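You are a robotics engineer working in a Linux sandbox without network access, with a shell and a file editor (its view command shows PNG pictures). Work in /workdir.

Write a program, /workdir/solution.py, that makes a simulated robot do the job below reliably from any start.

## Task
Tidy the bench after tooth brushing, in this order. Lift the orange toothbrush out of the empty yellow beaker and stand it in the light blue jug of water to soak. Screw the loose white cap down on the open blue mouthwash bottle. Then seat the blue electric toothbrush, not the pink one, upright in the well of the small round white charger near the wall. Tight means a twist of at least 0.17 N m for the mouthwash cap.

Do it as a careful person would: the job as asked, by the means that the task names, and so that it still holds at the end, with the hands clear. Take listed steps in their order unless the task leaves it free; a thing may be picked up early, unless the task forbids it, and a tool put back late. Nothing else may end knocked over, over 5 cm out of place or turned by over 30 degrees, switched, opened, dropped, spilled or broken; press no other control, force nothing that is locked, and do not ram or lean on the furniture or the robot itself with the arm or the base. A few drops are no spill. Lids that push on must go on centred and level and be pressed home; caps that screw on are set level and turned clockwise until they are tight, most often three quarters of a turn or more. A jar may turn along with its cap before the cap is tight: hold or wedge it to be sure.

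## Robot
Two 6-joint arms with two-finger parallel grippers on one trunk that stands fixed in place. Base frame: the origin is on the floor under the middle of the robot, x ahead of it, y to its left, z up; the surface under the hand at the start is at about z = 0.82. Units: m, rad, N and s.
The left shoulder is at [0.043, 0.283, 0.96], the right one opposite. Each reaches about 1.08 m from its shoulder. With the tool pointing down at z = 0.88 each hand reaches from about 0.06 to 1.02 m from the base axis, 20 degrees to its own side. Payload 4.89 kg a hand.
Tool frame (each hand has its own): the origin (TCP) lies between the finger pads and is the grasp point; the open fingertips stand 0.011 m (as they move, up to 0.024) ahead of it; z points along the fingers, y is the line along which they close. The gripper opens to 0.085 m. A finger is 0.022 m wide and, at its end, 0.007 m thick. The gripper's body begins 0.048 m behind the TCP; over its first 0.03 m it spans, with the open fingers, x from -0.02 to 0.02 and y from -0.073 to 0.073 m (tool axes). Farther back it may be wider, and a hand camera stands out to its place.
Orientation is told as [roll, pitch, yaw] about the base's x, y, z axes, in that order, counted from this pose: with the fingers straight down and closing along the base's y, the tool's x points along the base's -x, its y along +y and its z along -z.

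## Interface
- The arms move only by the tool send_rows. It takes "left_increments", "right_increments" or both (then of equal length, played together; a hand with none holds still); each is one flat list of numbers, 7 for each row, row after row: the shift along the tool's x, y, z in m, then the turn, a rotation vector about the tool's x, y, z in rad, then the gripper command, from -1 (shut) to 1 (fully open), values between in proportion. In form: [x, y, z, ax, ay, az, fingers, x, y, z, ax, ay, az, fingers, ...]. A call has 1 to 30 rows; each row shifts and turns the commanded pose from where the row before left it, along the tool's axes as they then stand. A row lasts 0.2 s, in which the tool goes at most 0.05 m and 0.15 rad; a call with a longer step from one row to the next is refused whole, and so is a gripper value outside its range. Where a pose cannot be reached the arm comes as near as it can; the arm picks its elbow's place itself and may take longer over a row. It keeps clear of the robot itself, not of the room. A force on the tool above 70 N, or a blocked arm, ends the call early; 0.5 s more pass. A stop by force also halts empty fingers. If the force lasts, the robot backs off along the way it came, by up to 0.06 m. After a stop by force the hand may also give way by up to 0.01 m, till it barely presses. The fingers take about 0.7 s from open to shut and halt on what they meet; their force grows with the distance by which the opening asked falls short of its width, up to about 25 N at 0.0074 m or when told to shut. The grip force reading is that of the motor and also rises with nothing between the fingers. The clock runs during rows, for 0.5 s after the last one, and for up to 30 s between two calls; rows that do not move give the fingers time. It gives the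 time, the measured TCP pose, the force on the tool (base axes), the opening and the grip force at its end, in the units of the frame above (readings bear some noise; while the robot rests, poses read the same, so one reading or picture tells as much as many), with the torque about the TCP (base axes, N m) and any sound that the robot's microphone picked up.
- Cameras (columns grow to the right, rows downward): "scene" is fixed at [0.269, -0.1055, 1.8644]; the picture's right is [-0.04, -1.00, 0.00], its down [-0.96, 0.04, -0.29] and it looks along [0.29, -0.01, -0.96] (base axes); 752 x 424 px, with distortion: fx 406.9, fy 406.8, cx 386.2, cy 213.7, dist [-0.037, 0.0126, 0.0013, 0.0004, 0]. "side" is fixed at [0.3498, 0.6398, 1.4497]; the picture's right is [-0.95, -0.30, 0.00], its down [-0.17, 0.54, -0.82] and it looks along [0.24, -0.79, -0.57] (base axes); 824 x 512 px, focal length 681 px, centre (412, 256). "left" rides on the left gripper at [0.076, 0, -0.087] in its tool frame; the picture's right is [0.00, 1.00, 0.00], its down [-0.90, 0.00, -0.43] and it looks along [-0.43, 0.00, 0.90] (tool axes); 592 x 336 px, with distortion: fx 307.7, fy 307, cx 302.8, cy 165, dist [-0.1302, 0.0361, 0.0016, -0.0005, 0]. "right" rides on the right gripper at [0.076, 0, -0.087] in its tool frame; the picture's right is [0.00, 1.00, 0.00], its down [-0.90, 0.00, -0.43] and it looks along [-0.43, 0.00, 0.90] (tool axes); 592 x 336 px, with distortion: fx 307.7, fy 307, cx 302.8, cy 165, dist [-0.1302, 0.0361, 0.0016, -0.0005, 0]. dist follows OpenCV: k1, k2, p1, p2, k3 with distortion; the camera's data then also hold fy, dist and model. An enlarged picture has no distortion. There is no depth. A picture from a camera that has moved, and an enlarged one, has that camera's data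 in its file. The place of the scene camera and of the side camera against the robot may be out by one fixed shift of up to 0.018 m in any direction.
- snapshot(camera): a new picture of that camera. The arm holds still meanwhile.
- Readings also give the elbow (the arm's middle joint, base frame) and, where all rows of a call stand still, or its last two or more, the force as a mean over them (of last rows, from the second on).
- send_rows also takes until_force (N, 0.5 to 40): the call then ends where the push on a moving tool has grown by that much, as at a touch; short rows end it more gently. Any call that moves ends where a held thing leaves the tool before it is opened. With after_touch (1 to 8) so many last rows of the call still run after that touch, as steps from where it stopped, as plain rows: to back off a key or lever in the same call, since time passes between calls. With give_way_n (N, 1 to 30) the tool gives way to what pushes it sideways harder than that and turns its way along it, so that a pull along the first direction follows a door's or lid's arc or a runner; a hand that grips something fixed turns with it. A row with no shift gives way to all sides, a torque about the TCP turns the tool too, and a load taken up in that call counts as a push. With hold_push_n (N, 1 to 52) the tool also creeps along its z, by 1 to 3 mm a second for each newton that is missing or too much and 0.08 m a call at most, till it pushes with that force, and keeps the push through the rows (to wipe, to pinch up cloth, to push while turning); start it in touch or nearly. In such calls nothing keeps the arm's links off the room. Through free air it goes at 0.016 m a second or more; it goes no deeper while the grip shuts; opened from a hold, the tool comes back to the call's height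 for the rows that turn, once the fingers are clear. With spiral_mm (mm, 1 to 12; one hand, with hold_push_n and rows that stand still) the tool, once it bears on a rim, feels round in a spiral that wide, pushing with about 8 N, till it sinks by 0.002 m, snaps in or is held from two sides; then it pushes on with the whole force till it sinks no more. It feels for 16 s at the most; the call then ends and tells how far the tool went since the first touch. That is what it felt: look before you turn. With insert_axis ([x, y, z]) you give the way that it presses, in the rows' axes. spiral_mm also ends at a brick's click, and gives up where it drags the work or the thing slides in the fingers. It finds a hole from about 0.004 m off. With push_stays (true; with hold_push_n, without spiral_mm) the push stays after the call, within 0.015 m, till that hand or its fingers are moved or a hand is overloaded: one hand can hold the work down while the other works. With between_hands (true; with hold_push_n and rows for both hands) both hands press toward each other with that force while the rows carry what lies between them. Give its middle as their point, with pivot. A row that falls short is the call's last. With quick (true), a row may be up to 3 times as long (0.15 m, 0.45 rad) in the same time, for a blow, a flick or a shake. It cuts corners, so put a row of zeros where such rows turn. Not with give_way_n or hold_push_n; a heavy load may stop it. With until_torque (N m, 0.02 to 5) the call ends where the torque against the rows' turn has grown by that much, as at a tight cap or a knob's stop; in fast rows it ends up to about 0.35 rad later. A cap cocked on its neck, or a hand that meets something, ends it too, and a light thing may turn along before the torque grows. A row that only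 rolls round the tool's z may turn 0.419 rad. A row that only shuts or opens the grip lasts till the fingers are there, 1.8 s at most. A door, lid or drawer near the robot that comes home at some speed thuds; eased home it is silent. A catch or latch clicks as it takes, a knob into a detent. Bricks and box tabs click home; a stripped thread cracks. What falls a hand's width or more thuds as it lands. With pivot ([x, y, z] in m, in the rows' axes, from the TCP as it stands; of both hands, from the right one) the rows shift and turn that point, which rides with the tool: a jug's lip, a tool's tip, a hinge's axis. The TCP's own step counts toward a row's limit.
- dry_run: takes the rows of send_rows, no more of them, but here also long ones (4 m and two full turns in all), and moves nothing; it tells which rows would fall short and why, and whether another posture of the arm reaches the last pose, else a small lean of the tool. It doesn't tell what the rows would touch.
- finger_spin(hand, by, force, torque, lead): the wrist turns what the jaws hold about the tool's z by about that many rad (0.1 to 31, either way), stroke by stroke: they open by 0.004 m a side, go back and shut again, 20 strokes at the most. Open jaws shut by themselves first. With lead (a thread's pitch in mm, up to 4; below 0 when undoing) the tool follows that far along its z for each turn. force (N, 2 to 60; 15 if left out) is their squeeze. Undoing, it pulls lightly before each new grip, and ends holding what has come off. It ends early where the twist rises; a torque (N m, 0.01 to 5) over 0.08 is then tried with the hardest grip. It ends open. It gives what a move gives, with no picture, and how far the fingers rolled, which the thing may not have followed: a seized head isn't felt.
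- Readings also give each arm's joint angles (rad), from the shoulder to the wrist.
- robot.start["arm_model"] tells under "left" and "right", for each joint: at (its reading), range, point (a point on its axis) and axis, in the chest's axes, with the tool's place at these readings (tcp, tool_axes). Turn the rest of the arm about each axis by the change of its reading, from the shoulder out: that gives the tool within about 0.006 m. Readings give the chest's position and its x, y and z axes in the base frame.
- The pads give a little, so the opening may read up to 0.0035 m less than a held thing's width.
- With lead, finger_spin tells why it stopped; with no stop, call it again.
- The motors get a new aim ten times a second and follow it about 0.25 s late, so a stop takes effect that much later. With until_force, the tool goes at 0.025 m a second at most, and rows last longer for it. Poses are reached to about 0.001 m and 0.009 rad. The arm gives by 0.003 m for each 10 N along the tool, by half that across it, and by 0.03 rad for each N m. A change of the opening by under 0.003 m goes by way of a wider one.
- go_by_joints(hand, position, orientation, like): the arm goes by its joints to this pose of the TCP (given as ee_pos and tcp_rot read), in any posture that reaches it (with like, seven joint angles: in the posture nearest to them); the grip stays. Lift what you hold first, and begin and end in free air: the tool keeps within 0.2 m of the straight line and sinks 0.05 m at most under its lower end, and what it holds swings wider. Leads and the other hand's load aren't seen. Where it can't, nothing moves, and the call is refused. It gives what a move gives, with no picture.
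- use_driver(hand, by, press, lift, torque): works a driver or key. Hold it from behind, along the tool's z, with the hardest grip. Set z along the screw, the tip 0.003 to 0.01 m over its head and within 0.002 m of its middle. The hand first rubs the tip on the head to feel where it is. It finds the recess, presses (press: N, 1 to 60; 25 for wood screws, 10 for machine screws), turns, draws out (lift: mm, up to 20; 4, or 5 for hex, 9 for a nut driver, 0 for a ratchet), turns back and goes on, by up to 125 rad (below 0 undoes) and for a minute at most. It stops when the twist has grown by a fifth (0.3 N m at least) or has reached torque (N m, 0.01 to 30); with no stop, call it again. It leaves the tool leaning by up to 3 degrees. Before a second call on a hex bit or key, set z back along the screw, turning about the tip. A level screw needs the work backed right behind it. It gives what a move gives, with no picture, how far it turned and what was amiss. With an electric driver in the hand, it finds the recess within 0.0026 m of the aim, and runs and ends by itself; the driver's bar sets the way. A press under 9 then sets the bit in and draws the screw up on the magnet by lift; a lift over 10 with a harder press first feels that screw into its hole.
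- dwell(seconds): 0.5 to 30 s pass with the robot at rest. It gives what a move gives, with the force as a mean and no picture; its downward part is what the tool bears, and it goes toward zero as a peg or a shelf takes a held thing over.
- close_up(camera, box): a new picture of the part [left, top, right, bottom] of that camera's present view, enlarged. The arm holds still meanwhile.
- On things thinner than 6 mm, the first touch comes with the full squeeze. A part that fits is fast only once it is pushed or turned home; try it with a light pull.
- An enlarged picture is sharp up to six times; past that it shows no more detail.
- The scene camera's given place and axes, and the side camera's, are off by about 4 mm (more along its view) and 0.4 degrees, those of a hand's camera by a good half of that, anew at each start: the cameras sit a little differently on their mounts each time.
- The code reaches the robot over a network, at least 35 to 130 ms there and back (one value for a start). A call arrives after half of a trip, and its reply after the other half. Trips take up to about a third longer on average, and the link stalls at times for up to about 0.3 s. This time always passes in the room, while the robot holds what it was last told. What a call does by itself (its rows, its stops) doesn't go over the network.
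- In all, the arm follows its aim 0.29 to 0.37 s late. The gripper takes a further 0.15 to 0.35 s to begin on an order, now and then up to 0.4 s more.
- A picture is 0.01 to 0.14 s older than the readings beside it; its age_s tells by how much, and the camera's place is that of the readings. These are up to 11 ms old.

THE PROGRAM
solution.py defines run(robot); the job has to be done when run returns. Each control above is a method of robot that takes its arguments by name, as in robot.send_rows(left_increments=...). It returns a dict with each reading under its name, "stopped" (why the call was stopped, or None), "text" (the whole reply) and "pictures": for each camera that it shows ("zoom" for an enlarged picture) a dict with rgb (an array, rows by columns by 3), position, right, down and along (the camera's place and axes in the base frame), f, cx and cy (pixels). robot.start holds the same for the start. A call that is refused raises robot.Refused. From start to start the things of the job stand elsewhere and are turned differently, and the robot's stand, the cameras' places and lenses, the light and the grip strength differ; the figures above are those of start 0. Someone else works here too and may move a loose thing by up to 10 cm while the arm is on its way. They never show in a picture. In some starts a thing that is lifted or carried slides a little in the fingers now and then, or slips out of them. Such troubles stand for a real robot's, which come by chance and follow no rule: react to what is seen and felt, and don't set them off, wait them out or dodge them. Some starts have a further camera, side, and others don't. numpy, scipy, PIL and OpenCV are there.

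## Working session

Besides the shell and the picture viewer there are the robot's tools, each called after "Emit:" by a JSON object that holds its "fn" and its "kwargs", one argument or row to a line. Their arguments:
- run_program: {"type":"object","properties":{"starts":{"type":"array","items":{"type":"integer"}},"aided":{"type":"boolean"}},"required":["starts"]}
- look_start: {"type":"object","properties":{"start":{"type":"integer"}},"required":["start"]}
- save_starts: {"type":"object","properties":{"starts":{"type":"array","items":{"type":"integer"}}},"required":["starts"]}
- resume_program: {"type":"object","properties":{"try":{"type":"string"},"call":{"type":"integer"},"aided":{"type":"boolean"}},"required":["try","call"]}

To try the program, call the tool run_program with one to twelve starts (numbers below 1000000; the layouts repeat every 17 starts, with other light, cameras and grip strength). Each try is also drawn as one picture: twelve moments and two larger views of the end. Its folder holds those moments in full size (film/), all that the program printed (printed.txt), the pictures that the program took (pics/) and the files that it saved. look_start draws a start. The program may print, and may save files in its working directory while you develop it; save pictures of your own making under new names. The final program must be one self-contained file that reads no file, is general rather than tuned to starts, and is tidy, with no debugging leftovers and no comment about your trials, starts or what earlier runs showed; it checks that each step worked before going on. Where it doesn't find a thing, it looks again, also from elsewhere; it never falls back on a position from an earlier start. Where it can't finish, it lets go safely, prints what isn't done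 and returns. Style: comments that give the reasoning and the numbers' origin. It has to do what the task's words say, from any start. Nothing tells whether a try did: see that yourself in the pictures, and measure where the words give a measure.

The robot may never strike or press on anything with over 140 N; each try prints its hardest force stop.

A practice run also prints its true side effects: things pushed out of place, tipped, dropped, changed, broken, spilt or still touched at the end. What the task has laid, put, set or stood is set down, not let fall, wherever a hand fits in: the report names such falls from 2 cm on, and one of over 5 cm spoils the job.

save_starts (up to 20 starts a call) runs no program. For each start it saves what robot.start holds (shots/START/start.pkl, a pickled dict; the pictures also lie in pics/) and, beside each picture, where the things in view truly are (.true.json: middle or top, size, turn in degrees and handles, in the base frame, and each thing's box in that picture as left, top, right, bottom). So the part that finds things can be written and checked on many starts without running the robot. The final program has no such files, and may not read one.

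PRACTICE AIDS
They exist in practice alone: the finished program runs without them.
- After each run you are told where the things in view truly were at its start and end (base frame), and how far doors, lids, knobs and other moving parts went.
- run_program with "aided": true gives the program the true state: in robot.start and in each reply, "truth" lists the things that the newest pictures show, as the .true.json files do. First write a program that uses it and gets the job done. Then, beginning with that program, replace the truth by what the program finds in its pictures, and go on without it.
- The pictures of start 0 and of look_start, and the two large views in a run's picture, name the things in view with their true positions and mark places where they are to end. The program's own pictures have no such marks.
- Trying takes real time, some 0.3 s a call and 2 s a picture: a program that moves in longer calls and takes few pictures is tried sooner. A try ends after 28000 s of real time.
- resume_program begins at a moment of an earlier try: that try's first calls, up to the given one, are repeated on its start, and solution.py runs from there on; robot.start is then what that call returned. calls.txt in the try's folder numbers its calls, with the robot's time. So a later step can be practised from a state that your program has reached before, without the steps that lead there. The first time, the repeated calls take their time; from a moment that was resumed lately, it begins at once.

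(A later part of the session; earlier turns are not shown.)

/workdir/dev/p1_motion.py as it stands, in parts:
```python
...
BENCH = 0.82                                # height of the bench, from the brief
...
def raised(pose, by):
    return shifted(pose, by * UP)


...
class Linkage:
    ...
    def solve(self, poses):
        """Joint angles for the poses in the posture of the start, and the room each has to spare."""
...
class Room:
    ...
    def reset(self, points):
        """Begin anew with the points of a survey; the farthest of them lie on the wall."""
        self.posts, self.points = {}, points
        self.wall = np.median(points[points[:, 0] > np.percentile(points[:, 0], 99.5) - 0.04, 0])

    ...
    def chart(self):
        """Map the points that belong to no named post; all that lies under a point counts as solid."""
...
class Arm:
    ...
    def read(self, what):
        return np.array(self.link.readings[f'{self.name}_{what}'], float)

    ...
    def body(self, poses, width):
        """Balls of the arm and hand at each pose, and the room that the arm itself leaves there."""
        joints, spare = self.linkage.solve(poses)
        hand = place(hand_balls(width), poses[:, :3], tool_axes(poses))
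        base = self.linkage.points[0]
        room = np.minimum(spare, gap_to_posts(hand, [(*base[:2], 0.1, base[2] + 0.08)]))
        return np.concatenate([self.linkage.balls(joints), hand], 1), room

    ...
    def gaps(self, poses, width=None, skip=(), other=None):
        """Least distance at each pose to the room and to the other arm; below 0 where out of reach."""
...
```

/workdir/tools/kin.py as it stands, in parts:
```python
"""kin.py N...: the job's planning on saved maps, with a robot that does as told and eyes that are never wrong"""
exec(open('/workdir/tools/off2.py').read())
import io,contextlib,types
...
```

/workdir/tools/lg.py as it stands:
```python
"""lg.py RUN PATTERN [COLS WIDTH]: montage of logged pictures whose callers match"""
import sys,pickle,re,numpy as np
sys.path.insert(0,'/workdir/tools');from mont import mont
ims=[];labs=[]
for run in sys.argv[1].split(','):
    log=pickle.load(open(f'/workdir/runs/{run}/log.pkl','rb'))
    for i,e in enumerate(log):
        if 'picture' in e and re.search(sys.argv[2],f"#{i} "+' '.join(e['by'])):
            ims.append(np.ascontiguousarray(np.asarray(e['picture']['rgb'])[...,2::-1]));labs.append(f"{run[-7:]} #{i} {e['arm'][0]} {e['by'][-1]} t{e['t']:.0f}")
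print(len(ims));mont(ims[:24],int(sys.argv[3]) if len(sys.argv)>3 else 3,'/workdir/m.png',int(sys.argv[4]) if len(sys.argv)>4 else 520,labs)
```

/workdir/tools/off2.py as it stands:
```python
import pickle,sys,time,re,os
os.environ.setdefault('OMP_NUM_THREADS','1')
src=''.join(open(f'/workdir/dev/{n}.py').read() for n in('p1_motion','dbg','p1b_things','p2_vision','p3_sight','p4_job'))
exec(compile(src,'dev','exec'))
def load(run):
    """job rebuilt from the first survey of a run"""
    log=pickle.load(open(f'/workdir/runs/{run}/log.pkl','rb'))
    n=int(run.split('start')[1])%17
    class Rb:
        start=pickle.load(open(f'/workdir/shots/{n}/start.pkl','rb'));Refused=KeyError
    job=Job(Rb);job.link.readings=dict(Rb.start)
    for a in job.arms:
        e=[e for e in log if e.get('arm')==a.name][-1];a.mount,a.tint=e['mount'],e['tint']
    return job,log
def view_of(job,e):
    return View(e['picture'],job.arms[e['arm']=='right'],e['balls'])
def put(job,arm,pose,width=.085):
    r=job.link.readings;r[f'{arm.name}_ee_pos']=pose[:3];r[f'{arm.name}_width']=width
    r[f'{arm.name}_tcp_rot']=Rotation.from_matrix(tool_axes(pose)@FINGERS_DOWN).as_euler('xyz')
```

```bash
cd /workdir && sed -n 136,256p runs/016_start23/dbg.txt | grep -v -E "fit charger|mid_plane|fit_rod" | cut -c1-200; python3 tools/lg.py 016_start23 "other_sees|spot_disc" 4 420 >/dev/null; python3 - <<'E'
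import pickle
log=pickle.load(open('/workdir/runs/016_start23/log.pkl','rb'))
for i,e in enumerate(log):
    if 'picture' in e and e['t']>370 and e['t']<560: print(i,e['arm'],e['by'],round(e['t']))
E
```

```text
DONE cap_bottle 375.9 46
   left travel to [0.924 0.163 0.97 ] [-30.  18.] gaps [0.04, 0.04, 0.04, 0.035] t 375.9
   left travel to [0.92  0.114 0.97 ] [15. 18.] gaps [0.028] t 385.3
  disc charger left [0.9765 0.1328 0.8644] miss 0.0 ([0.976, 0.134, 0.837], 34.0, None)
   left travel to [0.623 0.103 1.105] [45. 18.] gaps [0.03, 0.035, 0.04] t 388.3
   left travel to [0.633 0.286 1.039] [-45.  30.] gaps [0.04, 0.033] t 392.8
   left travel to [0.787 0.318 1.105] [-120.   18.] gaps [0.031, 0.036] t 397.5
   rod electric toothbrush 3189 [[0.7192, 0.1999, 0.82], [0.7195, 0.2003, 0.97]] len 0.15 std [0.0422 0.0075 0.0064] skew 0.005
  rod electric toothbrush [0.7193 0.2001 0.8195 0.7193 0.1999 0.941  0.7193 0.1998 1.0625] ([0.72, 0.2, 0.941], -90.0, 0)
  seated 265.8 0.1 ([0.72, 0.2, 0.941], -90.0, 0)
    grip 0.008 [-90.  48.] 0.025 stand 0.004
    grip 0.013 [-90.  48.] 0.029 stand 0.007
    grip 0.008 [-90.  58.] 0.024 stand 0.004
    grip 0.013 [-90.  58.] 0.029 stand 0.007
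    grip 0.008 [-82.  42.] 0.025 stand 0.008
    grip 0.013 [-90.  42.] 0.03 stand 0.012
   left travel to [0.713 0.245 1.008] [-82.  42.] gaps [0.04, 0.02] t 401.8
  stays electric toothbrush [0.0004 0.0008] [-0.    -0.     0.001] ([0.72, 0.2, 0.941], -90.0, 0)
   left travel to [0.972 0.131 1.078] [27. 42.] gaps [0.011, 0.036, 0.04, 0.008] t 415.4
   right travel to [0.903 0.005 1.001] [60. 30.] gaps [0.04] t 425.4
  stays charger None [0.9765 0.1328 0.8644] ([0.976, 0.134, 0.837], 34.0, None)
   right travel to [ 0.35 -0.6   1.2 ] [0. 0.] gaps [0.04] t 431.6
   left travel to [0.719 0.206 1.024] [-82.  42.] gaps [0.007, 0.039, 0.036, 0.011] t 437.8
   right travel to [0.847 0.098 0.992] [15. 30.] gaps [0.04, 0.038] t 447.9
   right travel to [0.911 0.018 0.992] [60. 30.] gaps [0.032] t 454.9
   right travel to [0.791 0.026 1.132] [30. 18.] gaps [0.034] t 457.9
  disc charger right [0.9773 0.1334 0.8646] miss 0.02 ([0.976, 0.134, 0.837], 34.0, None)
   right travel to [ 0.35 -0.6   1.2 ] [0. 0.] gaps [0.04] t 461.3
   left travel to [0.972 0.131 1.078] [27. 42.] gaps [0.012, 0.036, 0.039, 0.007] t 466.7
   right travel to [0.904 0.006 1.002] [60. 30.] gaps [0.04] t 476.8
  stays charger None [0.9773 0.1334 0.8646] ([0.976, 0.134, 0.837], 34.0, None)
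   right travel to [ 0.35 -0.6   1.2 ] [0. 0.] gaps [0.04] t 482.9
   left travel to [0.719 0.206 1.024] [-82.  42.] gaps [0.008, 0.039, 0.037, 0.011] t 489.4
   right travel to [0.848 0.099 0.992] [15. 30.] gaps [0.04, 0.037] t 499.4
   right travel to [0.91  0.016 0.992] [60. 30.] gaps [0.033] t 506.2
   right travel to [0.791 0.025 1.132] [30. 18.] gaps [0.035] t 509.2
  disc charger right [0.9756 0.1323 0.8661] miss 0.6 ([0.976, 0.134, 0.837], 34.0, None)
   right travel to [ 0.35 -0.6   1.2 ] [0. 0.] gaps [0.04] t 512.7
   left travel to [0.971 0.13  1.08 ] [27. 42.] gaps [0.012, 0.036, 0.039, 0.009] t 518.0
   right travel to [0.902 0.005 1.003] [60. 30.] gaps [0.04] t 528.1
  stays charger None [0.9756 0.1323 0.8661] ([0.976, 0.134, 0.837], 34.0, None)
   right travel to [ 0.35 -0.6   1.2 ] [0. 0.] gaps [0.04] t 535.1
   left travel to [0.719 0.206 1.024] [-82.  42.] gaps [0.007, 0.038, 0.037, 0.011] t 541.3
   right travel to [0.846 0.098 0.994] [15. 30.] gaps [0.04, 0.038] t 551.3
   right travel to [0.908 0.016 0.994] [60. 30.] gaps [0.035] t 559.1
   right travel to [0.788 0.024 1.134] [30. 18.] gaps [0.035] t 562.2
  disc charger right [0.9764 0.1327 0.8653] miss 0.32 ([0.976, 0.134, 0.837], 34.0, None)
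   right travel to [ 0.35 -0.6   1.2 ] [0. 0.] gaps [0.04] t 565.8
   left travel to [0.972 0.13  1.079] [27. 42.] gaps [0.011, 0.037, 0.039, 0.008] t 571.1
   right travel to [0.903 0.005 1.002] [60. 30.] gaps [0.04] t 581.2
  stays charger None [0.9764 0.1327 0.8653] ([0.976, 0.134, 0.837], 34.0, None)
   right travel to [ 0.35 -0.6   1.2 ] [0. 0.] gaps [0.04] t 588.1
   left travel to [0.719 0.206 1.024] [-82.  42.] gaps [0.009, 0.039, 0.037, 0.011] t 594.6
   right travel to [0.847 0.098 0.993] [15. 30.] gaps [0.04, 0.038] t 604.4
   right travel to [0.91  0.016 0.993] [60. 30.] gaps [0.034] t 612.3
   right travel to [0.79  0.025 1.133] [30. 18.] gaps [0.035] t 615.4
  disc charger right [0.9753 0.1322 0.8664] miss 0.37 ([0.976, 0.134, 0.837], 34.0, None)
   right travel to [ 0.35 -0.6   1.2 ] [0. 0.] gaps [0.04] t 619.2
   left travel to [0.97 0.13 1.08] [27. 42.] gaps [0.012, 0.036, 0.039, 0.009] t 624.6
   right travel to [0.902 0.005 1.003] [60. 30.] gaps [0.04] t 634.2
  stays charger None [0.9753 0.1322 0.8664] ([0.976, 0.134, 0.837], 34.0, None)
   right travel to [ 0.35 -0.6   1.2 ] [0. 0.] gaps [0.04] t 640.4
   left travel to [0.719 0.206 1.024] [-82.  42.] gaps [0.007, 0.038, 0.037, 0.011] t 646.6
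   right travel to [0.767 0.076 1.134] [15. 18.] gaps [0.04, 0.032] t 656.6
   right travel to [0.881 0.038 0.994] [45. 30.] gaps [0.032] t 662.8
   right travel to [ 0.918 -0.083  0.99 ] [75. 42.] gaps [0.032] t 665.7
   right travel to [0.669 0.132 1.023] [ 0. 42.] gaps [0.032, 0.04, 0.04, 0.019] t 669.2
Trouble in seating the electric toothbrush in its charger: the charger is not to be seen.
   left travel to [0.719 0.205 1.023] [-82.  42.] gaps [0.01] t 675.6
   stopped: stopped in row 23 (left hand): the force on the tool changed by as much as was asked; the commanded pose now lies on the row's line, as far along as t
   left travel to [0.35 0.6  1.2 ] [0. 0.] gaps [0.04] t 698.8
   right travel to [ 0.35 -0.6   1.2 ] [0. 0.] gaps [0.039, 0.04] t 702.5
54 left ['run_', 'dock_brush', 'disc', 'spot_disc'] 385
55 left ['run_', 'dock_brush', 'disc', 'spot_disc'] 388
56 left ['run', 'run_', 'dock_brush', 'rod'] 393
57 left ['run', 'run_', 'dock_brush', 'rod'] 398
58 left ['run', 'run_', 'dock_brush', 'rod'] 402
59 left ['dock_brush', 'stand_brush', 'pick_brush', 'rod_stays'] 408
60 right ['stand_brush', 'other_sees', 'disc_stays', 'spot_disc'] 432
61 right ['stand_brush', 'other_sees', 'disc_stays', 'spot_disc'] 432
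62 right ['stand_brush', 'other_sees', 'disc_stays', 'spot_disc'] 432
63 right ['stand_brush', 'other_sees', 'disc_stays', 'spot_disc'] 432
64 right ['dock_brush', 'stand_brush', 'disc', 'spot_disc'] 455
65 right ['dock_brush', 'stand_brush', 'disc', 'spot_disc'] 458
66 right ['dock_brush', 'stand_brush', 'disc', 'spot_disc'] 458
67 right ['dock_brush', 'stand_brush', 'disc', 'spot_disc'] 458
68 right ['dock_brush', 'stand_brush', 'disc', 'spot_disc'] 458
69 right ['dock_brush', 'stand_brush', 'disc', 'spot_disc'] 461
70 right ['stand_brush', 'other_sees', 'disc_stays', 'spot_disc'] 483
71 right ['stand_brush', 'other_sees', 'disc_stays', 'spot_disc'] 483
72 right ['stand_brush', 'other_sees', 'disc_stays', 'spot_disc'] 483
73 right ['stand_brush', 'other_sees', 'disc_stays', 'spot_disc'] 483
74 right ['stand_brush', 'other_sees', 'disc_stays', 'spot_disc'] 483
75 right ['dock_brush', 'stand_brush', 'disc', 'spot_disc'] 506
76 right ['dock_brush', 'stand_brush', 'disc', 'spot_disc'] 509
77 right ['dock_brush', 'stand_brush', 'disc', 'spot_disc'] 509
78 right ['dock_brush', 'stand_brush', 'disc', 'spot_disc'] 509
79 right ['dock_brush', 'stand_brush', 'disc', 'spot_disc'] 509
80 right ['dock_brush', 'stand_brush', 'disc', 'spot_disc'] 509
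81 right ['dock_brush', 'stand_brush', 'disc', 'spot_disc'] 513
82 right ['stand_brush', 'other_sees', 'disc_stays', 'spot_disc'] 535
83 right ['stand_brush', 'other_sees', 'disc_stays', 'spot_disc'] 535
84 right ['stand_brush', 'other_sees', 'disc_stays', 'spot_disc'] 535
85 right ['stand_brush', 'other_sees', 'disc_stays', 'spot_disc'] 535
86 right ['dock_brush', 'stand_brush', 'disc', 'spot_disc'] 559
```

```bash
cd /workdir && python3 tools/lg.py 016_start23 "#(54|55|60|61|64|65|66|69|75) " 3 520
```

```text
9
```

View /workdir/m.png

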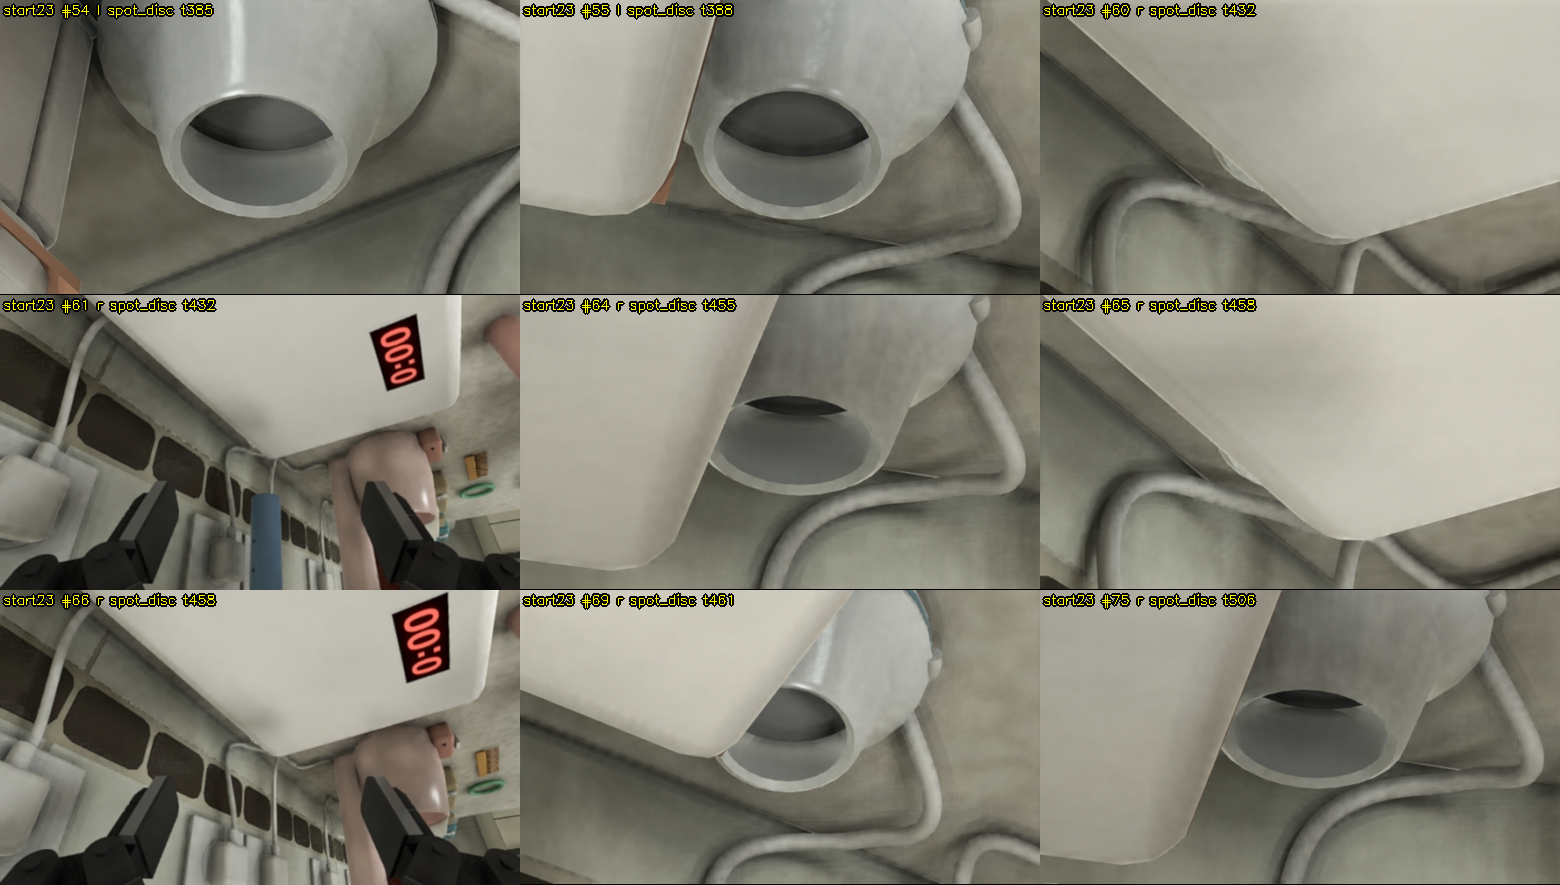

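```bash
cd /workdir && grep -n -B12 -A4 "Could not rise" runs/016_start23/dbg.txt | grep -v -E "fit charger|mid_plane|fit_rod" | cut -c1-330; echo ------; grep -n -B8 -A3 "Trouble" runs/016_start30/dbg.txt | cut -c1-200; echo -----;  grep -n -B10 -A1 "Trouble" runs/016_start24/dbg.txt | cut -c1-200; grep -n "    grip" runs/016_start24/dbg.txt | tail -7
```

```text
468-   right travel to [0.783 0.021 0.99 ] [30. 42.] gaps [0.033] t 1240.5
471-   right travel to [ 0.918 -0.083  0.99 ] [75. 42.] gaps [0.031] t 1243.8
474-Trouble in seating the electric toothbrush in its charger: the charger is not to be seen.
475-   left travel to [0.718 0.207 1.022] [-90.  42.] gaps [0.008] t 1247.5
476-   stopped: stopped in row 22 (left hand): the force on the tool changed by as much as was asked; the commanded pose now lies on the row's line, as far along as t
477-   stopped: stopped in row 5 (right hand): the arm was blocked (hand on something outside); the commanded pose is now the measured one
478:Could not rise: the right arm did not arrive: stopped in row 5 (right hand): the arm was blocked (hand on something outside); the commanded pose is now the measured one.
479-   left travel to [0.35 0.6  1.2 ] [0. 0.] gaps [0.04] t 1270.0
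480-   right travel to [ 0.35 -0.6   1.2 ] [0. 0.] gaps [0.028, 0.04] t 1273.9
481-   right travel to [ 0.371 -0.48   1.239] [ 0. -4.] gaps [0.04] t 1279.5
482-   right travel to [ 0.371 -0.4    1.239] [ 0. -4.] gaps [0.04] t 1281.4
------
115-   right travel to [0.4   0.08  0.959] [ 0. -1.] gaps [0.04] t 261.6
116-     fit cap [0.4197 0.0802 0.0147] on 79 of 90
117-  disc cap right [0.4199 0.0801 0.8377] miss 0.12 ([0.42, 0.08, 0.829], -90.0, 0)
118-   right travel to [0.42  0.08  0.909] [-165.    0.] gaps [0.04] t 265.2
119-     fit cap [0.4217 0.0753 0.0158] on 13 of 44
120-     fit cap [0.4315 0.1102 0.0156] on 16 of 41
121-     fit cap [0.4387 0.0564 0.0154] on 18 of 62
122-  stays cap None [0.4199 0.0801 0.8377] ([0.42, 0.08, 0.829], -90.0, 0)
123:Trouble in screwing the cap down on the mouthwash bottle: the cap has been moved.
124-   right travel to [ 0.35 -0.6   1.2 ] [0. 0.] gaps [0.033, 0.04, 0.04] t 271.5
125-   stopped: stopped in row 7 (left hand): the force on the tool changed by as much as was asked; the commanded pose now lies on the row's line, as far along as th
126-   left travel to [0.35 0.6  1.2 ] [0. 0.] gaps [0.04, 0.037, 0.04] t 298.5
-----
151-     mid_plane [0.5  0.5  1.02 1.  ]
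152-     fit_rod rank 2 of 3 miss 0.6
153-  rod electric toothbrush [0.769  0.1995 0.82   0.7689 0.1997 0.9415 0.7688 0.1999 1.063 ] ([0.77, 0.2, 0.941], -90.0, 0)
154-  seated 264.8 0.1 ([0.77, 0.2, 0.941], -90.0, 0)
155-    grip 0.008 [-105.   48.] 0.028 stand -0.001
156-    grip 0.013 [-105.   48.] 0.032 stand 0.002
157-    grip 0.008 [-105.   58.] 0.028 stand -0.001
158-    grip 0.013 [-105.   58.] 0.032 stand 0.003
159-    grip 0.008 [-105.   42.] 0.028 stand -0.0
160-    grip 0.013 [-105.   42.] 0.032 stand 0.002
161:Trouble in seating the electric toothbrush in its charger: there is no room to take the electric toothbrush to the charger.
162-   left travel to [0.35 0.6  1.2 ] [0. 0.] gaps [0.005, 0.04] t 394.3
160:    grip 0.013 [-105.   42.] 0.032 stand 0.002
222:    grip 0.008 [-105.   48.] 0.025 stand 0.004
223:    grip 0.013 [-105.   48.] 0.03 stand 0.006
224:    grip 0.008 [-98.  58.] 0.025 stand 0.004
225:    grip 0.013 [-98.  58.] 0.03 stand 0.008
226:    grip 0.008 [-105.   42.] 0.025 stand 0.004
227:    grip 0.013 [-105.   42.] 0.03 stand 0.007
```

```bash
cd /workdir && python3 - <<'E'
import pickle
log=pickle.load(open('/workdir/runs/016_start23/log.pkl','rb'))
for i,e in enumerate(log):
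    if 'picture' in e and 1235<e['t']<1275: print(i,e['arm'],e['by'],round(e['t']),e['pose'].round(3))
log=pickle.load(open('/workdir/runs/016_start30/log.pkl','rb'))
for i,e in enumerate(log):
    if 'picture' in e and 260<e['t']<275: print(i,e['arm'],e['by'],round(e['t']),e['pose'].round(3))
E
grep -n -E "t=12[4-7]|12[4-7][0-9]\.[0-9]" runs/016_start23/calls.txt | cut -c1-220 | head -30; ls runs/016_start23/film
```

```text
256 right ['dock_brush', 'stand_brush', 'disc', 'spot_disc'] 1237 [0.765 0.075 1.132 0.263 0.318]
257 right ['dock_brush', 'stand_brush', 'disc', 'spot_disc'] 1240 [0.91  0.017 0.994 1.051 0.536]
258 right ['dock_brush', 'stand_brush', 'disc', 'spot_disc'] 1240 [0.91  0.017 0.994 1.051 0.536]
259 right ['dock_brush', 'stand_brush', 'disc', 'spot_disc'] 1240 [0.91  0.017 0.994 1.051 0.536]
260 right ['dock_brush', 'stand_brush', 'disc', 'spot_disc'] 1240 [0.91  0.017 0.994 1.051 0.536]
261 right ['dock_brush', 'stand_brush', 'disc', 'spot_disc'] 1240 [0.91  0.017 0.994 1.051 0.536]
262 right ['dock_brush', 'stand_brush', 'disc', 'spot_disc'] 1244 [0.781 0.02  0.991 0.519 0.749]
263 right ['dock_brush', 'stand_brush', 'disc', 'spot_disc'] 1244 [0.781 0.02  0.991 0.519 0.749]
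264 right ['dock_brush', 'stand_brush', 'disc', 'spot_disc'] 1244 [0.781 0.02  0.991 0.519 0.749]
265 right ['dock_brush', 'stand_brush', 'disc', 'spot_disc'] 1244 [0.781 0.02  0.991 0.519 0.749]
266 right ['dock_brush', 'stand_brush', 'disc', 'spot_disc'] 1248 [ 0.918 -0.082  0.989  1.308  0.735]
267 right ['dock_brush', 'stand_brush', 'disc', 'spot_disc'] 1248 [ 0.918 -0.082  0.989  1.308  0.735]
268 right ['dock_brush', 'stand_brush', 'disc', 'spot_disc'] 1248 [ 0.918 -0.082  0.989  1.308  0.735]
269 right ['dock_brush', 'stand_brush', 'disc', 'spot_disc'] 1248 [ 0.918 -0.082  0.989  1.308  0.735]
270 left ['_run_code', '<module>', 'run', 'run_'] 1248 [ 0.718  0.205  1.022 -1.566  0.733]
271 right ['_run_code', '<module>', 'run', 'run_'] 1248 [ 0.918 -0.082  0.989  1.308  0.735]
49 right ['cap_bottle', 'pick_cap', 'disc', 'spot_disc'] 262 [ 0.414  0.101  0.959 -1.309 -0.03 ]
50 right ['cap_bottle', 'pick_cap', 'disc', 'spot_disc'] 265 [ 0.4    0.08   0.959  0.003 -0.026]
51 right ['cap_bottle', 'pick_cap', 'disc_stays', 'spot_disc'] 272 [ 4.200e-01  7.900e-02  9.100e-01 -2.883e+00 -2.000e-03]
52 right ['cap_bottle', 'pick_cap', 'disc_stays', 'spot_disc'] 272 [ 4.200e-01  7.900e-02  9.100e-01 -2.883e+00 -2.000e-03]
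53 right ['cap_bottle', 'pick_cap', 'disc_stays', 'spot_disc'] 272 [ 4.200e-01  7.900e-02  9.100e-01 -2.883e+00 -2.000e-03]
54 right ['cap_bottle', 'pick_cap', 'disc_stays', 'spot_disc'] 272 [ 4.200e-01  7.900e-02  9.100e-01 -2.883e+00 -2.000e-03]
55 left ['_run_code', '<module>', 'run', 'run_'] 272 [ 0.494  0.201  0.873 -0.522  1.012]
56 right ['_run_code', '<module>', 'run', 'run_'] 272 [ 4.200e-01  7.900e-02  9.100e-01 -2.883e+00 -2.000e-03]
812:812 1240.5 s send_rows
813:813 1240.6 s close_up
814:814 1240.7 s close_up
815:815 1240.9 s snapshot
816:816 1241.1 s close_up
817:817 1241.2 s close_up
818:818 1241.8 s dry_run
819:819 1243.8 s send_rows
820:820 1243.9 s close_up
821:821 1244.1 s close_up
822:822 1244.2 s close_up
823:823 1244.4 s close_up
824:824 1245.1 s dry_run
825:825 1247.5 s send_rows
826:826 1247.6 s close_up
827:827 1247.8 s close_up
828:828 1248.0 s close_up
829:829 1248.1 s close_up
830:830 1248.3 s snapshot
831:831 1248.5 s snapshot
832:832 1248.7 s dry_run
833:833 1249.9 s send_rows
834:834 1256.7 s send_rows
835:835 1261.8 s send_rows
836:836 1263.3 s send_rows
837:837 1265.1 s send_rows
838:838 1267.7 s send_rows
839:839 1270.0 s send_rows
840:840 1270.2 s dry_run
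841:841 1273.9 s send_rows
00_0s.png
01_51s.png
02_85s.png
03_162s.png
04_265s.png
05_369s.png
06_571s.png
07_753s.png
08_950s.png
09_1170s.png
10_1387s.png
11_1638s.png
```

```bash
cd /workdir && python3 tools/lg.py 016_start30 "#(50|51|52|53|54|56) " 3 520
```

```text
6
```

View /workdir/m.png

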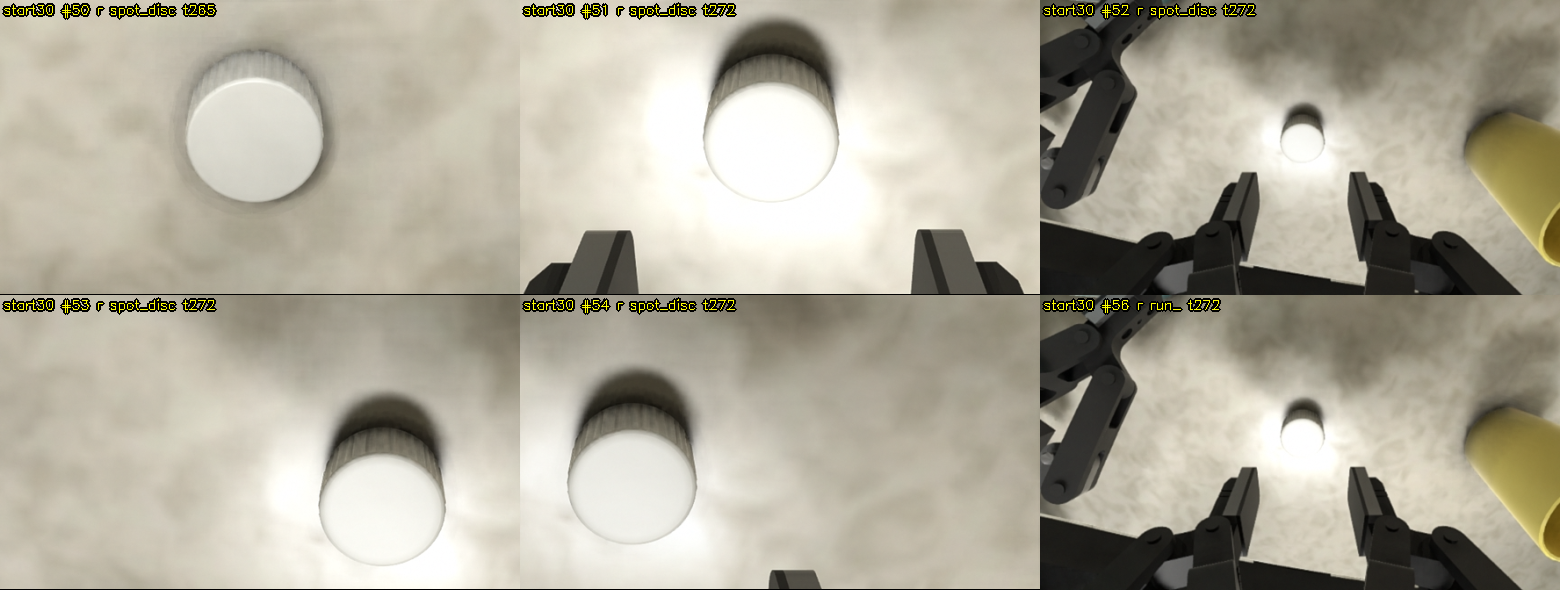

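View /workdir/runs/016_start23/film/08_950s.png

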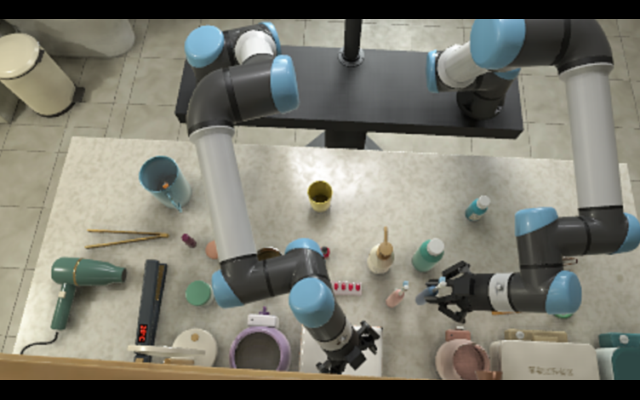

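```bash
cd /workdir && cat > /tmp/r1.py <<'E'
exec(open('/workdir/tools/off2.py').read())
job,log=load('016_start23')
pts=[e['points'] for e in log if 'points' in e]
job.room.reset(pts[2].astype(float));job.room.chart();print(job.room.wall)
L,R=job.arms
p=log[271]['pose'];put(job,R,p);put(job,L,np.array([.35,.6,1.2,0,0]))
for by in np.arange(0,.16,.02):
    q=raised(p,by)[None];b,room=R.body(q,.085)
    b=b[0]
    tw=job.room.wall-b[:,0];ts=np.hypot((tw-.12).clip(0),(BENCH+.43-b[:,2]).clip(0))-b[:,3]
    i=ts.argmin()
    print(round(by,2),R.gaps(q).round(3),'shelf',ts[i].round(3),b[i].round(3),i,len(b), np.round(R.linkage.solve(q)[0],2))
P=pts[2];print('high points',P[P[:,2]>1.1][::40].round(3)[:40])
E
timeout 200 python3 /tmp/r1.py
```

```text
1.0460466146469116
0.0 [0.03] shelf 0.04 [ 0.873 -0.25   1.182  0.046] 41 93 [[ 0.06  0.94  0.81  2.03  0.88 -1.15]]
0.02 [0.025] shelf 0.025 [ 0.873 -0.25   1.202  0.046] 41 93 [[ 0.06  0.93  0.78  1.98  0.88 -1.15]]
0.04 [0.014] shelf 0.014 [ 0.873 -0.25   1.222  0.046] 41 93 [[ 0.06  0.92  0.74  1.94  0.88 -1.15]]
0.06 [0.008] shelf 0.008 [ 0.873 -0.25   1.242  0.046] 41 93 [[ 0.06  0.92  0.7   1.89  0.88 -1.15]]
0.08 [0.003] shelf 0.003 [ 0.878 -0.231  1.24   0.046] 40 93 [[ 0.06  0.92  0.65  1.84  0.88 -1.15]]
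0.1 [-0.002] shelf -0.002 [ 0.883 -0.212  1.239  0.046] 39 93 [[ 0.06  0.92  0.59  1.79  0.88 -1.15]]
0.12 [-0.006] shelf -0.006 [ 0.888 -0.193  1.237  0.046] 38 93 [[ 0.06  0.93  0.53  1.73  0.88 -1.15]]
0.14 [-0.01] shelf -0.01 [ 0.893 -0.174  1.235  0.046] 37 93 [[ 0.06  0.94  0.45  1.67  0.88 -1.15]]
high points [[ 0.873 -0.41   1.1  ]]
```

```bash
cd /workdir && ls shots/6 shots/6/pics; python3 -c "
import json,glob
for f in glob.glob('/workdir/shots/6/pics/*true.json'):
    d=json.load(open(f))
    for t in (d if isinstance(d,list) else d.get('things',d)): print(f[-18:],str(t)[:170])
" | head -30; cat runs/016_start23/printed.txt | head -30
```

```text
shots/6:
pics
start.pkl

shots/6/pics:
000_left.json
000_left.png
000_left.true.json
000_right.json
000_right.png
000_right.true.json
000_scene.json
000_scene.png
000_scene.true.json
000_side.json
000_side.png
000_side.true.json
000_side.true.json {'name': 'toothbrush', 'centre': [0.45, -0.072, 0.918], 'size': [0.182, 0.013, 0.015], 'yaw': -90.0, 'tilt': 0, 'foot_top_z': [0.91, 0.925], 'box': [413, 206, 431, 259]}
000_side.true.json {'name': 'mouthwash bottle', 'centre': [0.461, 0.37, 0.874], 'size': [0.044, 0.044, 0.108], 'yaw': 112.0, 'tilt': 0, 'foot_top_z': [0.82, 0.928], 'box': [394, 134, 410, 1
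000_side.true.json {'name': 'electric toothbrush', 'centre': [0.72, 0.2, 0.941], 'size': [0.029, 0.029, 0.243], 'yaw': -90.0, 'tilt': 0, 'foot_top_z': [0.82, 1.063], 'box': [504, 104, 523, 
000_side.true.json {'name': 'toothbrush charger well', 'top': [0.976, 0.135, 0.837], 'size': [0.035, 0.035], 'yaw': 34.0}
000_side.true.json {'name': 'mouthwash cap', 'centre': [0.605, 0.22, 0.982], 'size': [0.038, 0.038, 0.018], 'yaw': -90.0, 'tilt': 0, 'foot_top_z': [0.973, 0.991], 'box': [460, 130, 476, 143
000_side.true.json {'name': 'mouthwash bottle', 'centre': [0.605, 0.22, 0.904], 'size': [0.06, 0.06, 0.168], 'yaw': -90.0, 'tilt': 0, 'foot_top_z': [0.82, 0.988], 'box': [452, 141, 479, 201
000_side.true.json {'name': 'hand soap pump', 'centre': [0.604, 0.1, 0.975], 'handles': [[0.615, 0.1, 0.982]], 'moves': 'slides', 'axis': [0.0, 0.0, -1.0], 'now': -0.0, 'shut_open': [0.0, 0
000_side.true.json {'name': 'toothbrush key', 'centre': [0.703, 0.2, 0.92], 'handles': [[0.701, 0.2, 0.92]], 'moves': 'slides', 'axis': [1.0, 0.0, 0.0], 'now': -0.0, 'shut_open': [0.0, 0.00
000_side.true.json {'name': 'beaker', 'centre': [0.45, -0.07, 0.865], 'size': [0.068, 0.065, 0.09], 'yaw': -90.0, 'tilt': 0, 'foot_top_z': [0.82, 0.91], 'box': [404, 223, 438, 275]}
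000_side.true.json {'name': 'toothbrush key', 'centre': [0.703, 0.135, 0.92], 'handles': [[0.701, 0.135, 0.92]], 'moves': 'slides', 'axis': [1.0, 0.0, 0.0], 'now': -0.0, 'shut_open': [0.0, 
000_side.true.json {'name': 'nail polish cap', 'centre': [0.6, -0.05, 0.858], 'size': [0.015, 0.015, 0.06], 'yaw': -90.0, 'tilt': 0, 'foot_top_z': [0.828, 0.888], 'box': [485, 229, 494, 245
000_side.true.json {'name': 'hand soap bottle', 'centre': [0.615, 0.1, 0.886], 'size': [0.064, 0.064, 0.132], 'yaw': -90.0, 'tilt': 0, 'foot_top_z': [0.82, 0.952], 'box': [465, 169, 495, 22
000_side.true.json {'name': 'electric toothbrush', 'centre': [0.72, 0.135, 0.941], 'size': [0.029, 0.029, 0.243], 'yaw': -90.0, 'tilt': 0, 'foot_top_z': [0.82, 1.063], 'box': [511, 115, 532
000_side.true.json {'name': 'steamer nozzle', 'centre': [0.911, 0.305, 1.056], 'handles': [[0.91, 0.305, 1.056]], 'moves': 'turns', 'axis': [0.0, 1.0, 0.0], 'pivot': [0.932, 0.305, 1.046], 
000_side.true.json {'name': 'comb', 'centre': [0.715, 0.46, 0.822], 'size': [0.12, 0.036, 0.005], 'yaw': -82.0, 'tilt': 0, 'foot_top_z': [0.82, 0.825], 'box': [476, 143, 497, 162]}
000_side.true.json {'name': 'steamer switch', 'centre': [0.781, 0.31, 0.836], 'handles': [[0.778, 0.31, 0.835]], 'moves': 'turns', 'axis': [0.0, 1.0, 0.0], 'pivot': [0.782, 0.31, 0.836], 'n
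00_scene.true.json {'name': 'toothbrush', 'centre': [0.45, -0.072, 0.918], 'size': [0.182, 0.013, 0.015], 'yaw': -90.0, 'tilt': 0, 'foot_top_z': [0.91, 0.925], 'box': [371, 187, 436, 211]}
00_scene.true.json {'name': 'mouthwash bottle', 'centre': [0.461, 0.37, 0.874], 'size': [0.044, 0.044, 0.108], 'yaw': 112.0, 'tilt': 0, 'foot_top_z': [0.82, 0.928], 'box': [537, 147, 563, 1
00_scene.true.json {'name': 'electric toothbrush', 'centre': [0.72, 0.2, 0.941], 'size': [0.029, 0.029, 0.243], 'yaw': -90.0, 'tilt': 0, 'foot_top_z': [0.82, 1.063], 'box': [520, 251, 561, 
00_scene.true.json {'name': 'toothbrush charger well', 'top': [0.976, 0.135, 0.837], 'size': [0.035, 0.035], 'yaw': 34.0}
00_scene.true.json {'name': 'mouthwash cap', 'centre': [0.605, 0.22, 0.982], 'size': [0.038, 0.038, 0.018], 'yaw': -90.0, 'tilt': 0, 'foot_top_z': [0.973, 0.991], 'box': [526, 206, 544, 222
00_scene.true.json {'name': 'mouthwash bottle', 'centre': [0.605, 0.22, 0.904], 'size': [0.06, 0.06, 0.168], 'yaw': -90.0, 'tilt': 0, 'foot_top_z': [0.82, 0.988], 'box': [506, 206, 541, 236
00_scene.true.json {'name': 'hand soap pump', 'centre': [0.604, 0.1, 0.975], 'handles': [[0.615, 0.1, 0.982]], 'moves': 'slides', 'axis': [0.0, 0.0, -1.0], 'now': -0.0, 'shut_open': [0.0, 0
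00_scene.true.json {'name': 'toothbrush key', 'centre': [0.703, 0.2, 0.92], 'handles': [[0.701, 0.2, 0.92]], 'moves': 'slides', 'axis': [1.0, 0.0, 0.0], 'now': -0.0, 'shut_open': [0.0, 0.00
00_scene.true.json {'name': 'beaker', 'centre': [0.45, -0.07, 0.865], 'size': [0.068, 0.065, 0.09], 'yaw': -90.0, 'tilt': 0, 'foot_top_z': [0.82, 0.91], 'box': [391, 189, 417, 215]}
00_scene.true.json {'name': 'toothbrush key', 'centre': [0.703, 0.135, 0.92], 'handles': [[0.701, 0.135, 0.92]], 'moves': 'slides', 'axis': [1.0, 0.0, 0.0], 'now': -0.0, 'shut_open': [0.0, 
00_scene.true.json {'name': 'nail polish cap', 'centre': [0.6, -0.05, 0.858], 'size': [0.015, 0.015, 0.06], 'yaw': -90.0, 'tilt': 0, 'foot_top_z': [0.828, 0.888], 'box': [425, 248, 432, 254
00_scene.true.json {'name': 'hand soap bottle', 'centre': [0.615, 0.1, 0.886], 'size': [0.064, 0.064, 0.132], 'yaw': -90.0, 'tilt': 0, 'foot_top_z': [0.82, 0.952], 'box': [467, 226, 497, 25
00_scene.true.json {'name': 'electric toothbrush', 'centre': [0.72, 0.135, 0.941], 'size': [0.029, 0.029, 0.243], 'yaw': -90.0, 'tilt': 0, 'foot_top_z': [0.82, 1.063], 'box': [498, 259, 534
00_scene.true.json {'name': 'steamer nozzle', 'centre': [0.911, 0.305, 1.056], 'handles': [[0.91, 0.305, 1.056]], 'moves': 'turns', 'axis': [0.0, 1.0, 0.0], 'pivot': [0.932, 0.305, 1.046], 
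DONE soak_brush 209.7 39
DONE cap_bottle 375.9 46
Trouble in seating the electric toothbrush in its charger: the charger is not to be seen.
Trouble in seating the electric toothbrush in its charger: the charger is not to be seen.
Trouble in seating the electric toothbrush in its charger: the charger is not to be seen.
Could not rise: the right arm did not arrive: stopped in row 5 (right hand): the arm was blocked (hand on some
Trouble in seating the electric toothbrush in its charger: the charger is not to be seen.
Not done: seating the electric toothbrush in its charger.
Exception ignored on flushing sys.stdout:
BrokenPipeError: [Errno 32] Broken pipe
```

```bash
cd /workdir && cat /tmp/st.py; cat tools/kin.py; cat /tmp/k.sh; grep -h "  wall" runs/016*/dbg.txt runs/015*/dbg.txt 2>/dev/null; grep -H "survey charger" runs/016*/dbg.txt | cut -c1-150; ls out
```

```text
import sys;n=int(sys.argv[1]);sys.argv=['x'];__name__='x'
exec(open('/workdir/tools/kin.py').read())
job,rb=setup(n);L=job.arms[0];floor=job.sight.known(WELL)-.026*UP;print(floor,job.room.wall)
line=Line(np.array(truth(ELECTRIC.name)[0])-[0,0,.1215],-UP);job.room.lay(ELECTRIC,line);job.room.chart()
sizes=[len(v) for v in L.linkage.links.values()]; hb=hand_balls(.042)
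cat=np.r_[np.repeat(np.arange(4),sizes), np.where(hb[:,3]>.04,4,np.where(hb[:,0]>.03,6,5))];names=['upper','fore','w1','w2','body','fing','cam']
for a in (48,58):
    held=line.seen_from(backed(make_pose(line.at(.138),0,deg(a)),.008))
    for yaw in range(-12,-30,-3):
        p=make_pose(floor,deg(yaw),deg(a));p[:3]-=tool_axes(p)@held.foot
        P=np.array([p,backed(p,.03),backed(p,.06),raised(p,.096)]);b,room=L.body(P,.042)
        g=np.array([job.room.gap(b[:,cat==i],('charger',ELECTRIC.name)) for i in range(7)])
        i=np.unravel_index(g.argmin(),g.shape)
        if min(room.min(),g.min())>-.005: print(a,yaw,'reach',room.min().round(3),names[i[0]],i[1],g.min().round(3))
p=make_pose(floor,deg(-18),deg(48));held=line.seen_from(backed(make_pose(line.at(.138),0,deg(48)),.008));p[:3]-=tool_axes(p)@held.foot
b=L.body(p[None],.042)[0][0];g=job.room.gap(b[:,None],('charger',ELECTRIC.name));P=job.room.points
for i in np.argsort(g)[:6]:
    d=np.linalg.norm((P-b[i,:3]).clip(max=[9,9,0]),axis=1);print(names[cat[i]],b[i],g[i].round(3),P[d.argmin()])
im=np.full((700,900,3),255,np.uint8);f=lambda x,y:(int((.4-y)*2000),int((1.12-x)*2000))
lut=cv2.applyColorMap(np.arange(256,dtype=np.uint8)[None],cv2.COLORMAP_JET)[0].tolist()
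for q in P[np.argsort(P[:,2])]: cv2.circle(im,f(*q[:2]),3,lut[int(np.clip((q[2]-.82)*900,0,255))],-1)
for q in b[cat>1]: cv2.circle(im,f(*q[:2]),int(q[3]*2000),(0,0,0),1)
cv2.imwrite(f'/tmp/st{n}.png',im)
"""kin.py N...: the job's planning on saved maps, with a robot that does as told and eyes that are never wrong"""
exec(open('/workdir/tools/off2.py').read())
import io,contextlib,types
class Fake:
    Refused=KeyError
    def __init__(s,n): s.start=pickle.load(open(f'/workdir/shots/{n}/start.pkl','rb'));s.r=dict(s.start);s.calls=0;s.strokes=0
    def send_rows(s,**k):
        a='left' if 'left_increments' in k else 'right';rows=np.reshape(k[a+'_increments'],(-1,7));s.calls+=1;s.r=r=dict(s.r,stopped=None,text='')
        p=np.array(r[a+'_ee_pos']);R=Rotation.from_euler('xyz',r[a+'_tcp_rot']).as_matrix()@FINGERS_DOWN
        assert len(rows)<=30 and np.linalg.norm(rows[:,:3],axis=1).max()<=.05 and np.linalg.norm(rows[:,3:6],axis=1).max()<=.15
        for row in rows: p=p+R@row[:3];R=R@Rotation.from_rotvec(row[3:6]).as_matrix()
        r[a+'_ee_pos']=p;r[a+'_tcp_rot']=Rotation.from_matrix(R@FINGERS_DOWN).as_euler('xyz');r['t']=round(r['t']+.2*len(rows)+.5,1)
        w=(rows[-1,6]+1)/2*.085
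        r[a+'_width']=w if w>0 else r[a+'_width'] if s.shut.get(a) else {40:.012 if R[2,2]>-.95 else .0295,44:.027,70:.0435,55:.0435,45:.0295}[round(r[a+'_width']*1000)];s.shut[a]=w<=0
        if 'until_torque' in k:
            s.strokes+=1
            if s.strokes==5: r['stopped']='torque';r[a+'_torque']=[0,0,.5]
        if k.get('until_force')==5: r['stopped']='force'
        if 'spiral_mm' in k: r[a+'_ee_pos']=p-[0,0,.011]
        return r
    shut={}
    def dry_run(s,**k): return dict(text='')
    def dwell(s,**k): return s.r
def feel(self,depth,force): self.move(raised(self.pose,-(depth-(.004 if depth<.01 else .018))));return 'touch'
Arm.feel_down=feel
Sight.picture=lambda self,arm,*a:types.SimpleNamespace(position=arm.to_base(CAMERA_AT))
Sight.spot_disc=lambda self,arm,disc,guess:(self.picture(arm),guess)
Sight.rod_stays=lambda *a:True
_seen=[]
Sight.rim_shows=lambda self,arm,disc,rod:(self.approach(arm,disc,self.known(disc),disc.radius,.3,self.new_side(self.known(disc),4,[])),rod.name in self.room.posts)[1]
Job.probe=lambda *a:0
def locate_rod(views,rod,guess,shun):
    c=np.array(truth(rod.name)[0]);return Line(c+[0,-.091,-.004],np.array([0,-1.,0])) if rod is ORANGE else Line(c-[0,0,.1215],-UP)
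fit_rod=lambda v,rod,line,r:line
slide_rod=lambda v,rod,line,*a:(line,1)
def setup(n):
    d=pickle.load(open(f'/workdir/out/sv{n}.pkl','rb'));TRUTH.clear();TRUTH.update(d['truth']);rb=Fake(n);rb.shut={};job=Job(rb)
    job.room.reset(d['points'].astype(float));job.sight.spots=d['spots'];rb.capy=d['spots']['cap'][0][1]-.08
    WATCH.clear();job.sight.spots[ORANGE.name]=[np.array(truth(ORANGE.name)[0])+[0,.012,0]]
    for t in (JUG,MOUTH,CAP,WELL): job.room.stand(t,d['spots'][t.name][0])
    job.room.chart();return job,rb
if __name__=='__main__':
  for n in [int(a) for a in sys.argv[1:] if a.isdigit()]:
    job,rb=setup(n);o=io.StringIO();res=[]
    for step in (job.soak_brush,job.cap_bottle,job.dock_brush):
        if any(a.isalpha() for a in sys.argv[1:]) and step.__name__.split('_')[0] not in sys.argv: continue
        t=time.process_time();o2=io.StringIO()
        try:
            with contextlib.redirect_stdout(o2): step()
            r='ok'
        except Trouble as e:
            r='TROUBLE '+str(e)
            job.openings={};WATCH.clear()
            for a in job.arms: a.load=None;put(job,a,make_pose([.35,.6*a.side,1.2],0,0));rb.r=job.link.readings
        s=o2.getvalue();o.write(s);g=[float(x) for m in re.findall(r'gaps \[(.*?)\]',s) for x in m.split(',')]
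        res.append(f"{step.__name__[:4]} {r} {time.process_time()-t:.0f}s min {min(g,default=0)} noroute {s.count('gaps None')}")
    print(n,' | '.join(res),'t',rb.r['t'],'calls',rb.calls,flush=True);open(f'/workdir/out/kin{n}.txt','w').write(o.getvalue())
cd /workdir; (python3 tools/kin.py $1 0 1 2 3 4 5 6 7 > /tmp/a.txt 2>&1 &  python3 tools/kin.py $1 8 9 10 11 12 13 14 16 > /tmp/b.txt 2>&1; wait); cat /tmp/a.txt /tmp/b.txt | while read n rest; do echo "$n $rest |$(grep ' plan ' out/kin$n.txt | tail -1 | cut -c9-) $(grep -o 'time .*' out/kin$n.txt) $(grep '  grip' out/kin$n.txt | tail -3 | sed 's/  *grip//' | tr '\n' ' ')"; done
  wall 1.0466481625709425
  wall 1.0967797812028066
  wall 1.0470623762089593
  wall 1.0467407554303918
  wall 1.046046594946866
  wall 1.0462447621677784
  wall 1.0985672187865059
  wall 1.0980009184545396
  wall 1.0463744876928736
  wall 1.0455983063741117
  wall 1.0453013633656285
  wall 1.0444379859870578
  wall 1.0439482467574626
  wall 1.0451289097036098
  wall 1.0469938429078767
  wall 1.04530335400276
  wall 1.0975632671018525
  wall 1.1193228835072495
  wall 1.1221663697796262
  wall 1.098373872452009
  wall 1.0998082928629898
  wall 1.0969249426692098
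  wall 1.100436614321125
  wall 1.1019657751954581
  wall 1.0993740788236215
  wall 1.1014169424825093
  wall 1.1009518244787082
  wall 1.0996936667036463
  wall 1.1013066457927867
  wall 1.1000011054055898
runs/016_start17/dbg.txt:  survey charger [([0.824, 0.167, 0.86], 0.87), ([1.015, -0.392, 0.86], 0.63), ([1.016, 0.674, 0.86], 0.59)] ([0.823, 0.167, 
runs/016_start21/dbg.txt:  survey charger [([0.858, 0.124, 0.86], 0.9), ([1.058, -0.44, 0.86], 0.63), ([1.062, -0.402, 0.86], 0.62)] ([0.859, 0.125, 0
runs/016_start23/dbg.txt:  survey charger [([0.978, 0.132, 0.86], 0.69), ([1.014, -0.39, 0.86], 0.66)] ([0.976, 0.134, 0.837], 34.0, None)
runs/016_start23/dbg.txt:  survey charger [([0.978, 0.132, 0.86], 0.68), ([1.015, -0.39, 0.86], 0.65)] ([0.976, 0.134, 0.837], 34.0, None)
runs/016_start23/dbg.txt:  survey charger [([0.978, 0.132, 0.86], 0.7), ([1.016, -0.39, 0.86], 0.63)] ([0.976, 0.134, 0.837], 34.0, None)
runs/016_start23/dbg.txt:  survey charger [([0.978, 0.132, 0.86], 0.69), ([1.015, 0.675, 0.86], 0.66), ([1.014, -0.391, 0.86], 0.65)] ([0.976, 0.134, 
runs/016_start24/dbg.txt:  survey charger [([1.025, 0.136, 0.86], 0.7), ([1.061, -0.389, 0.86], 0.62)] ([1.026, 0.136, 0.834], 101.0, None)
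runs/016_start24/dbg.txt:  survey charger [([1.026, 0.136, 0.86], 0.72), ([1.061, -0.391, 0.86], 0.55)] ([1.026, 0.136, 0.834], 101.0, None)
runs/016_start27/dbg.txt:  survey charger [([0.811, 0.176, 0.86], 0.92), ([1.013, -0.391, 0.86], 0.61), ([1.014, 0.674, 0.86], 0.57)] ([0.812, 0.176, 
runs/016_start30/dbg.txt:  survey charger [([0.818, 0.172, 0.86], 0.93), ([1.011, -0.393, 0.86], 0.62), ([1.015, -0.347, 0.86], 0.59)] ([0.819, 0.171,
runs/016_start30/dbg.txt:  survey charger [([0.818, 0.172, 0.86], 0.93), ([1.012, -0.393, 0.86], 0.64), ([1.015, 0.674, 0.86], 0.6)] ([0.819, 0.171, 0
a.png
b.png
c.png
kin0.txt
kin1.txt
kin10.txt
kin11.txt
kin12.txt
kin13.txt
kin14.txt
kin16.txt
kin2.txt
kin3.txt
kin4.txt
kin5.txt
kin6.txt
kin7.txt
kin8.txt
kin9.txt
m.png
sv0.pkl
sv1.pkl
sv10.pkl
sv11.pkl
sv12.pkl
sv13.pkl
sv14.pkl
sv16.pkl
sv2.pkl
sv3.pkl
sv4.pkl
sv5.pkl
sv6.pkl
sv7.pkl
sv8.pkl
sv9.pkl
```

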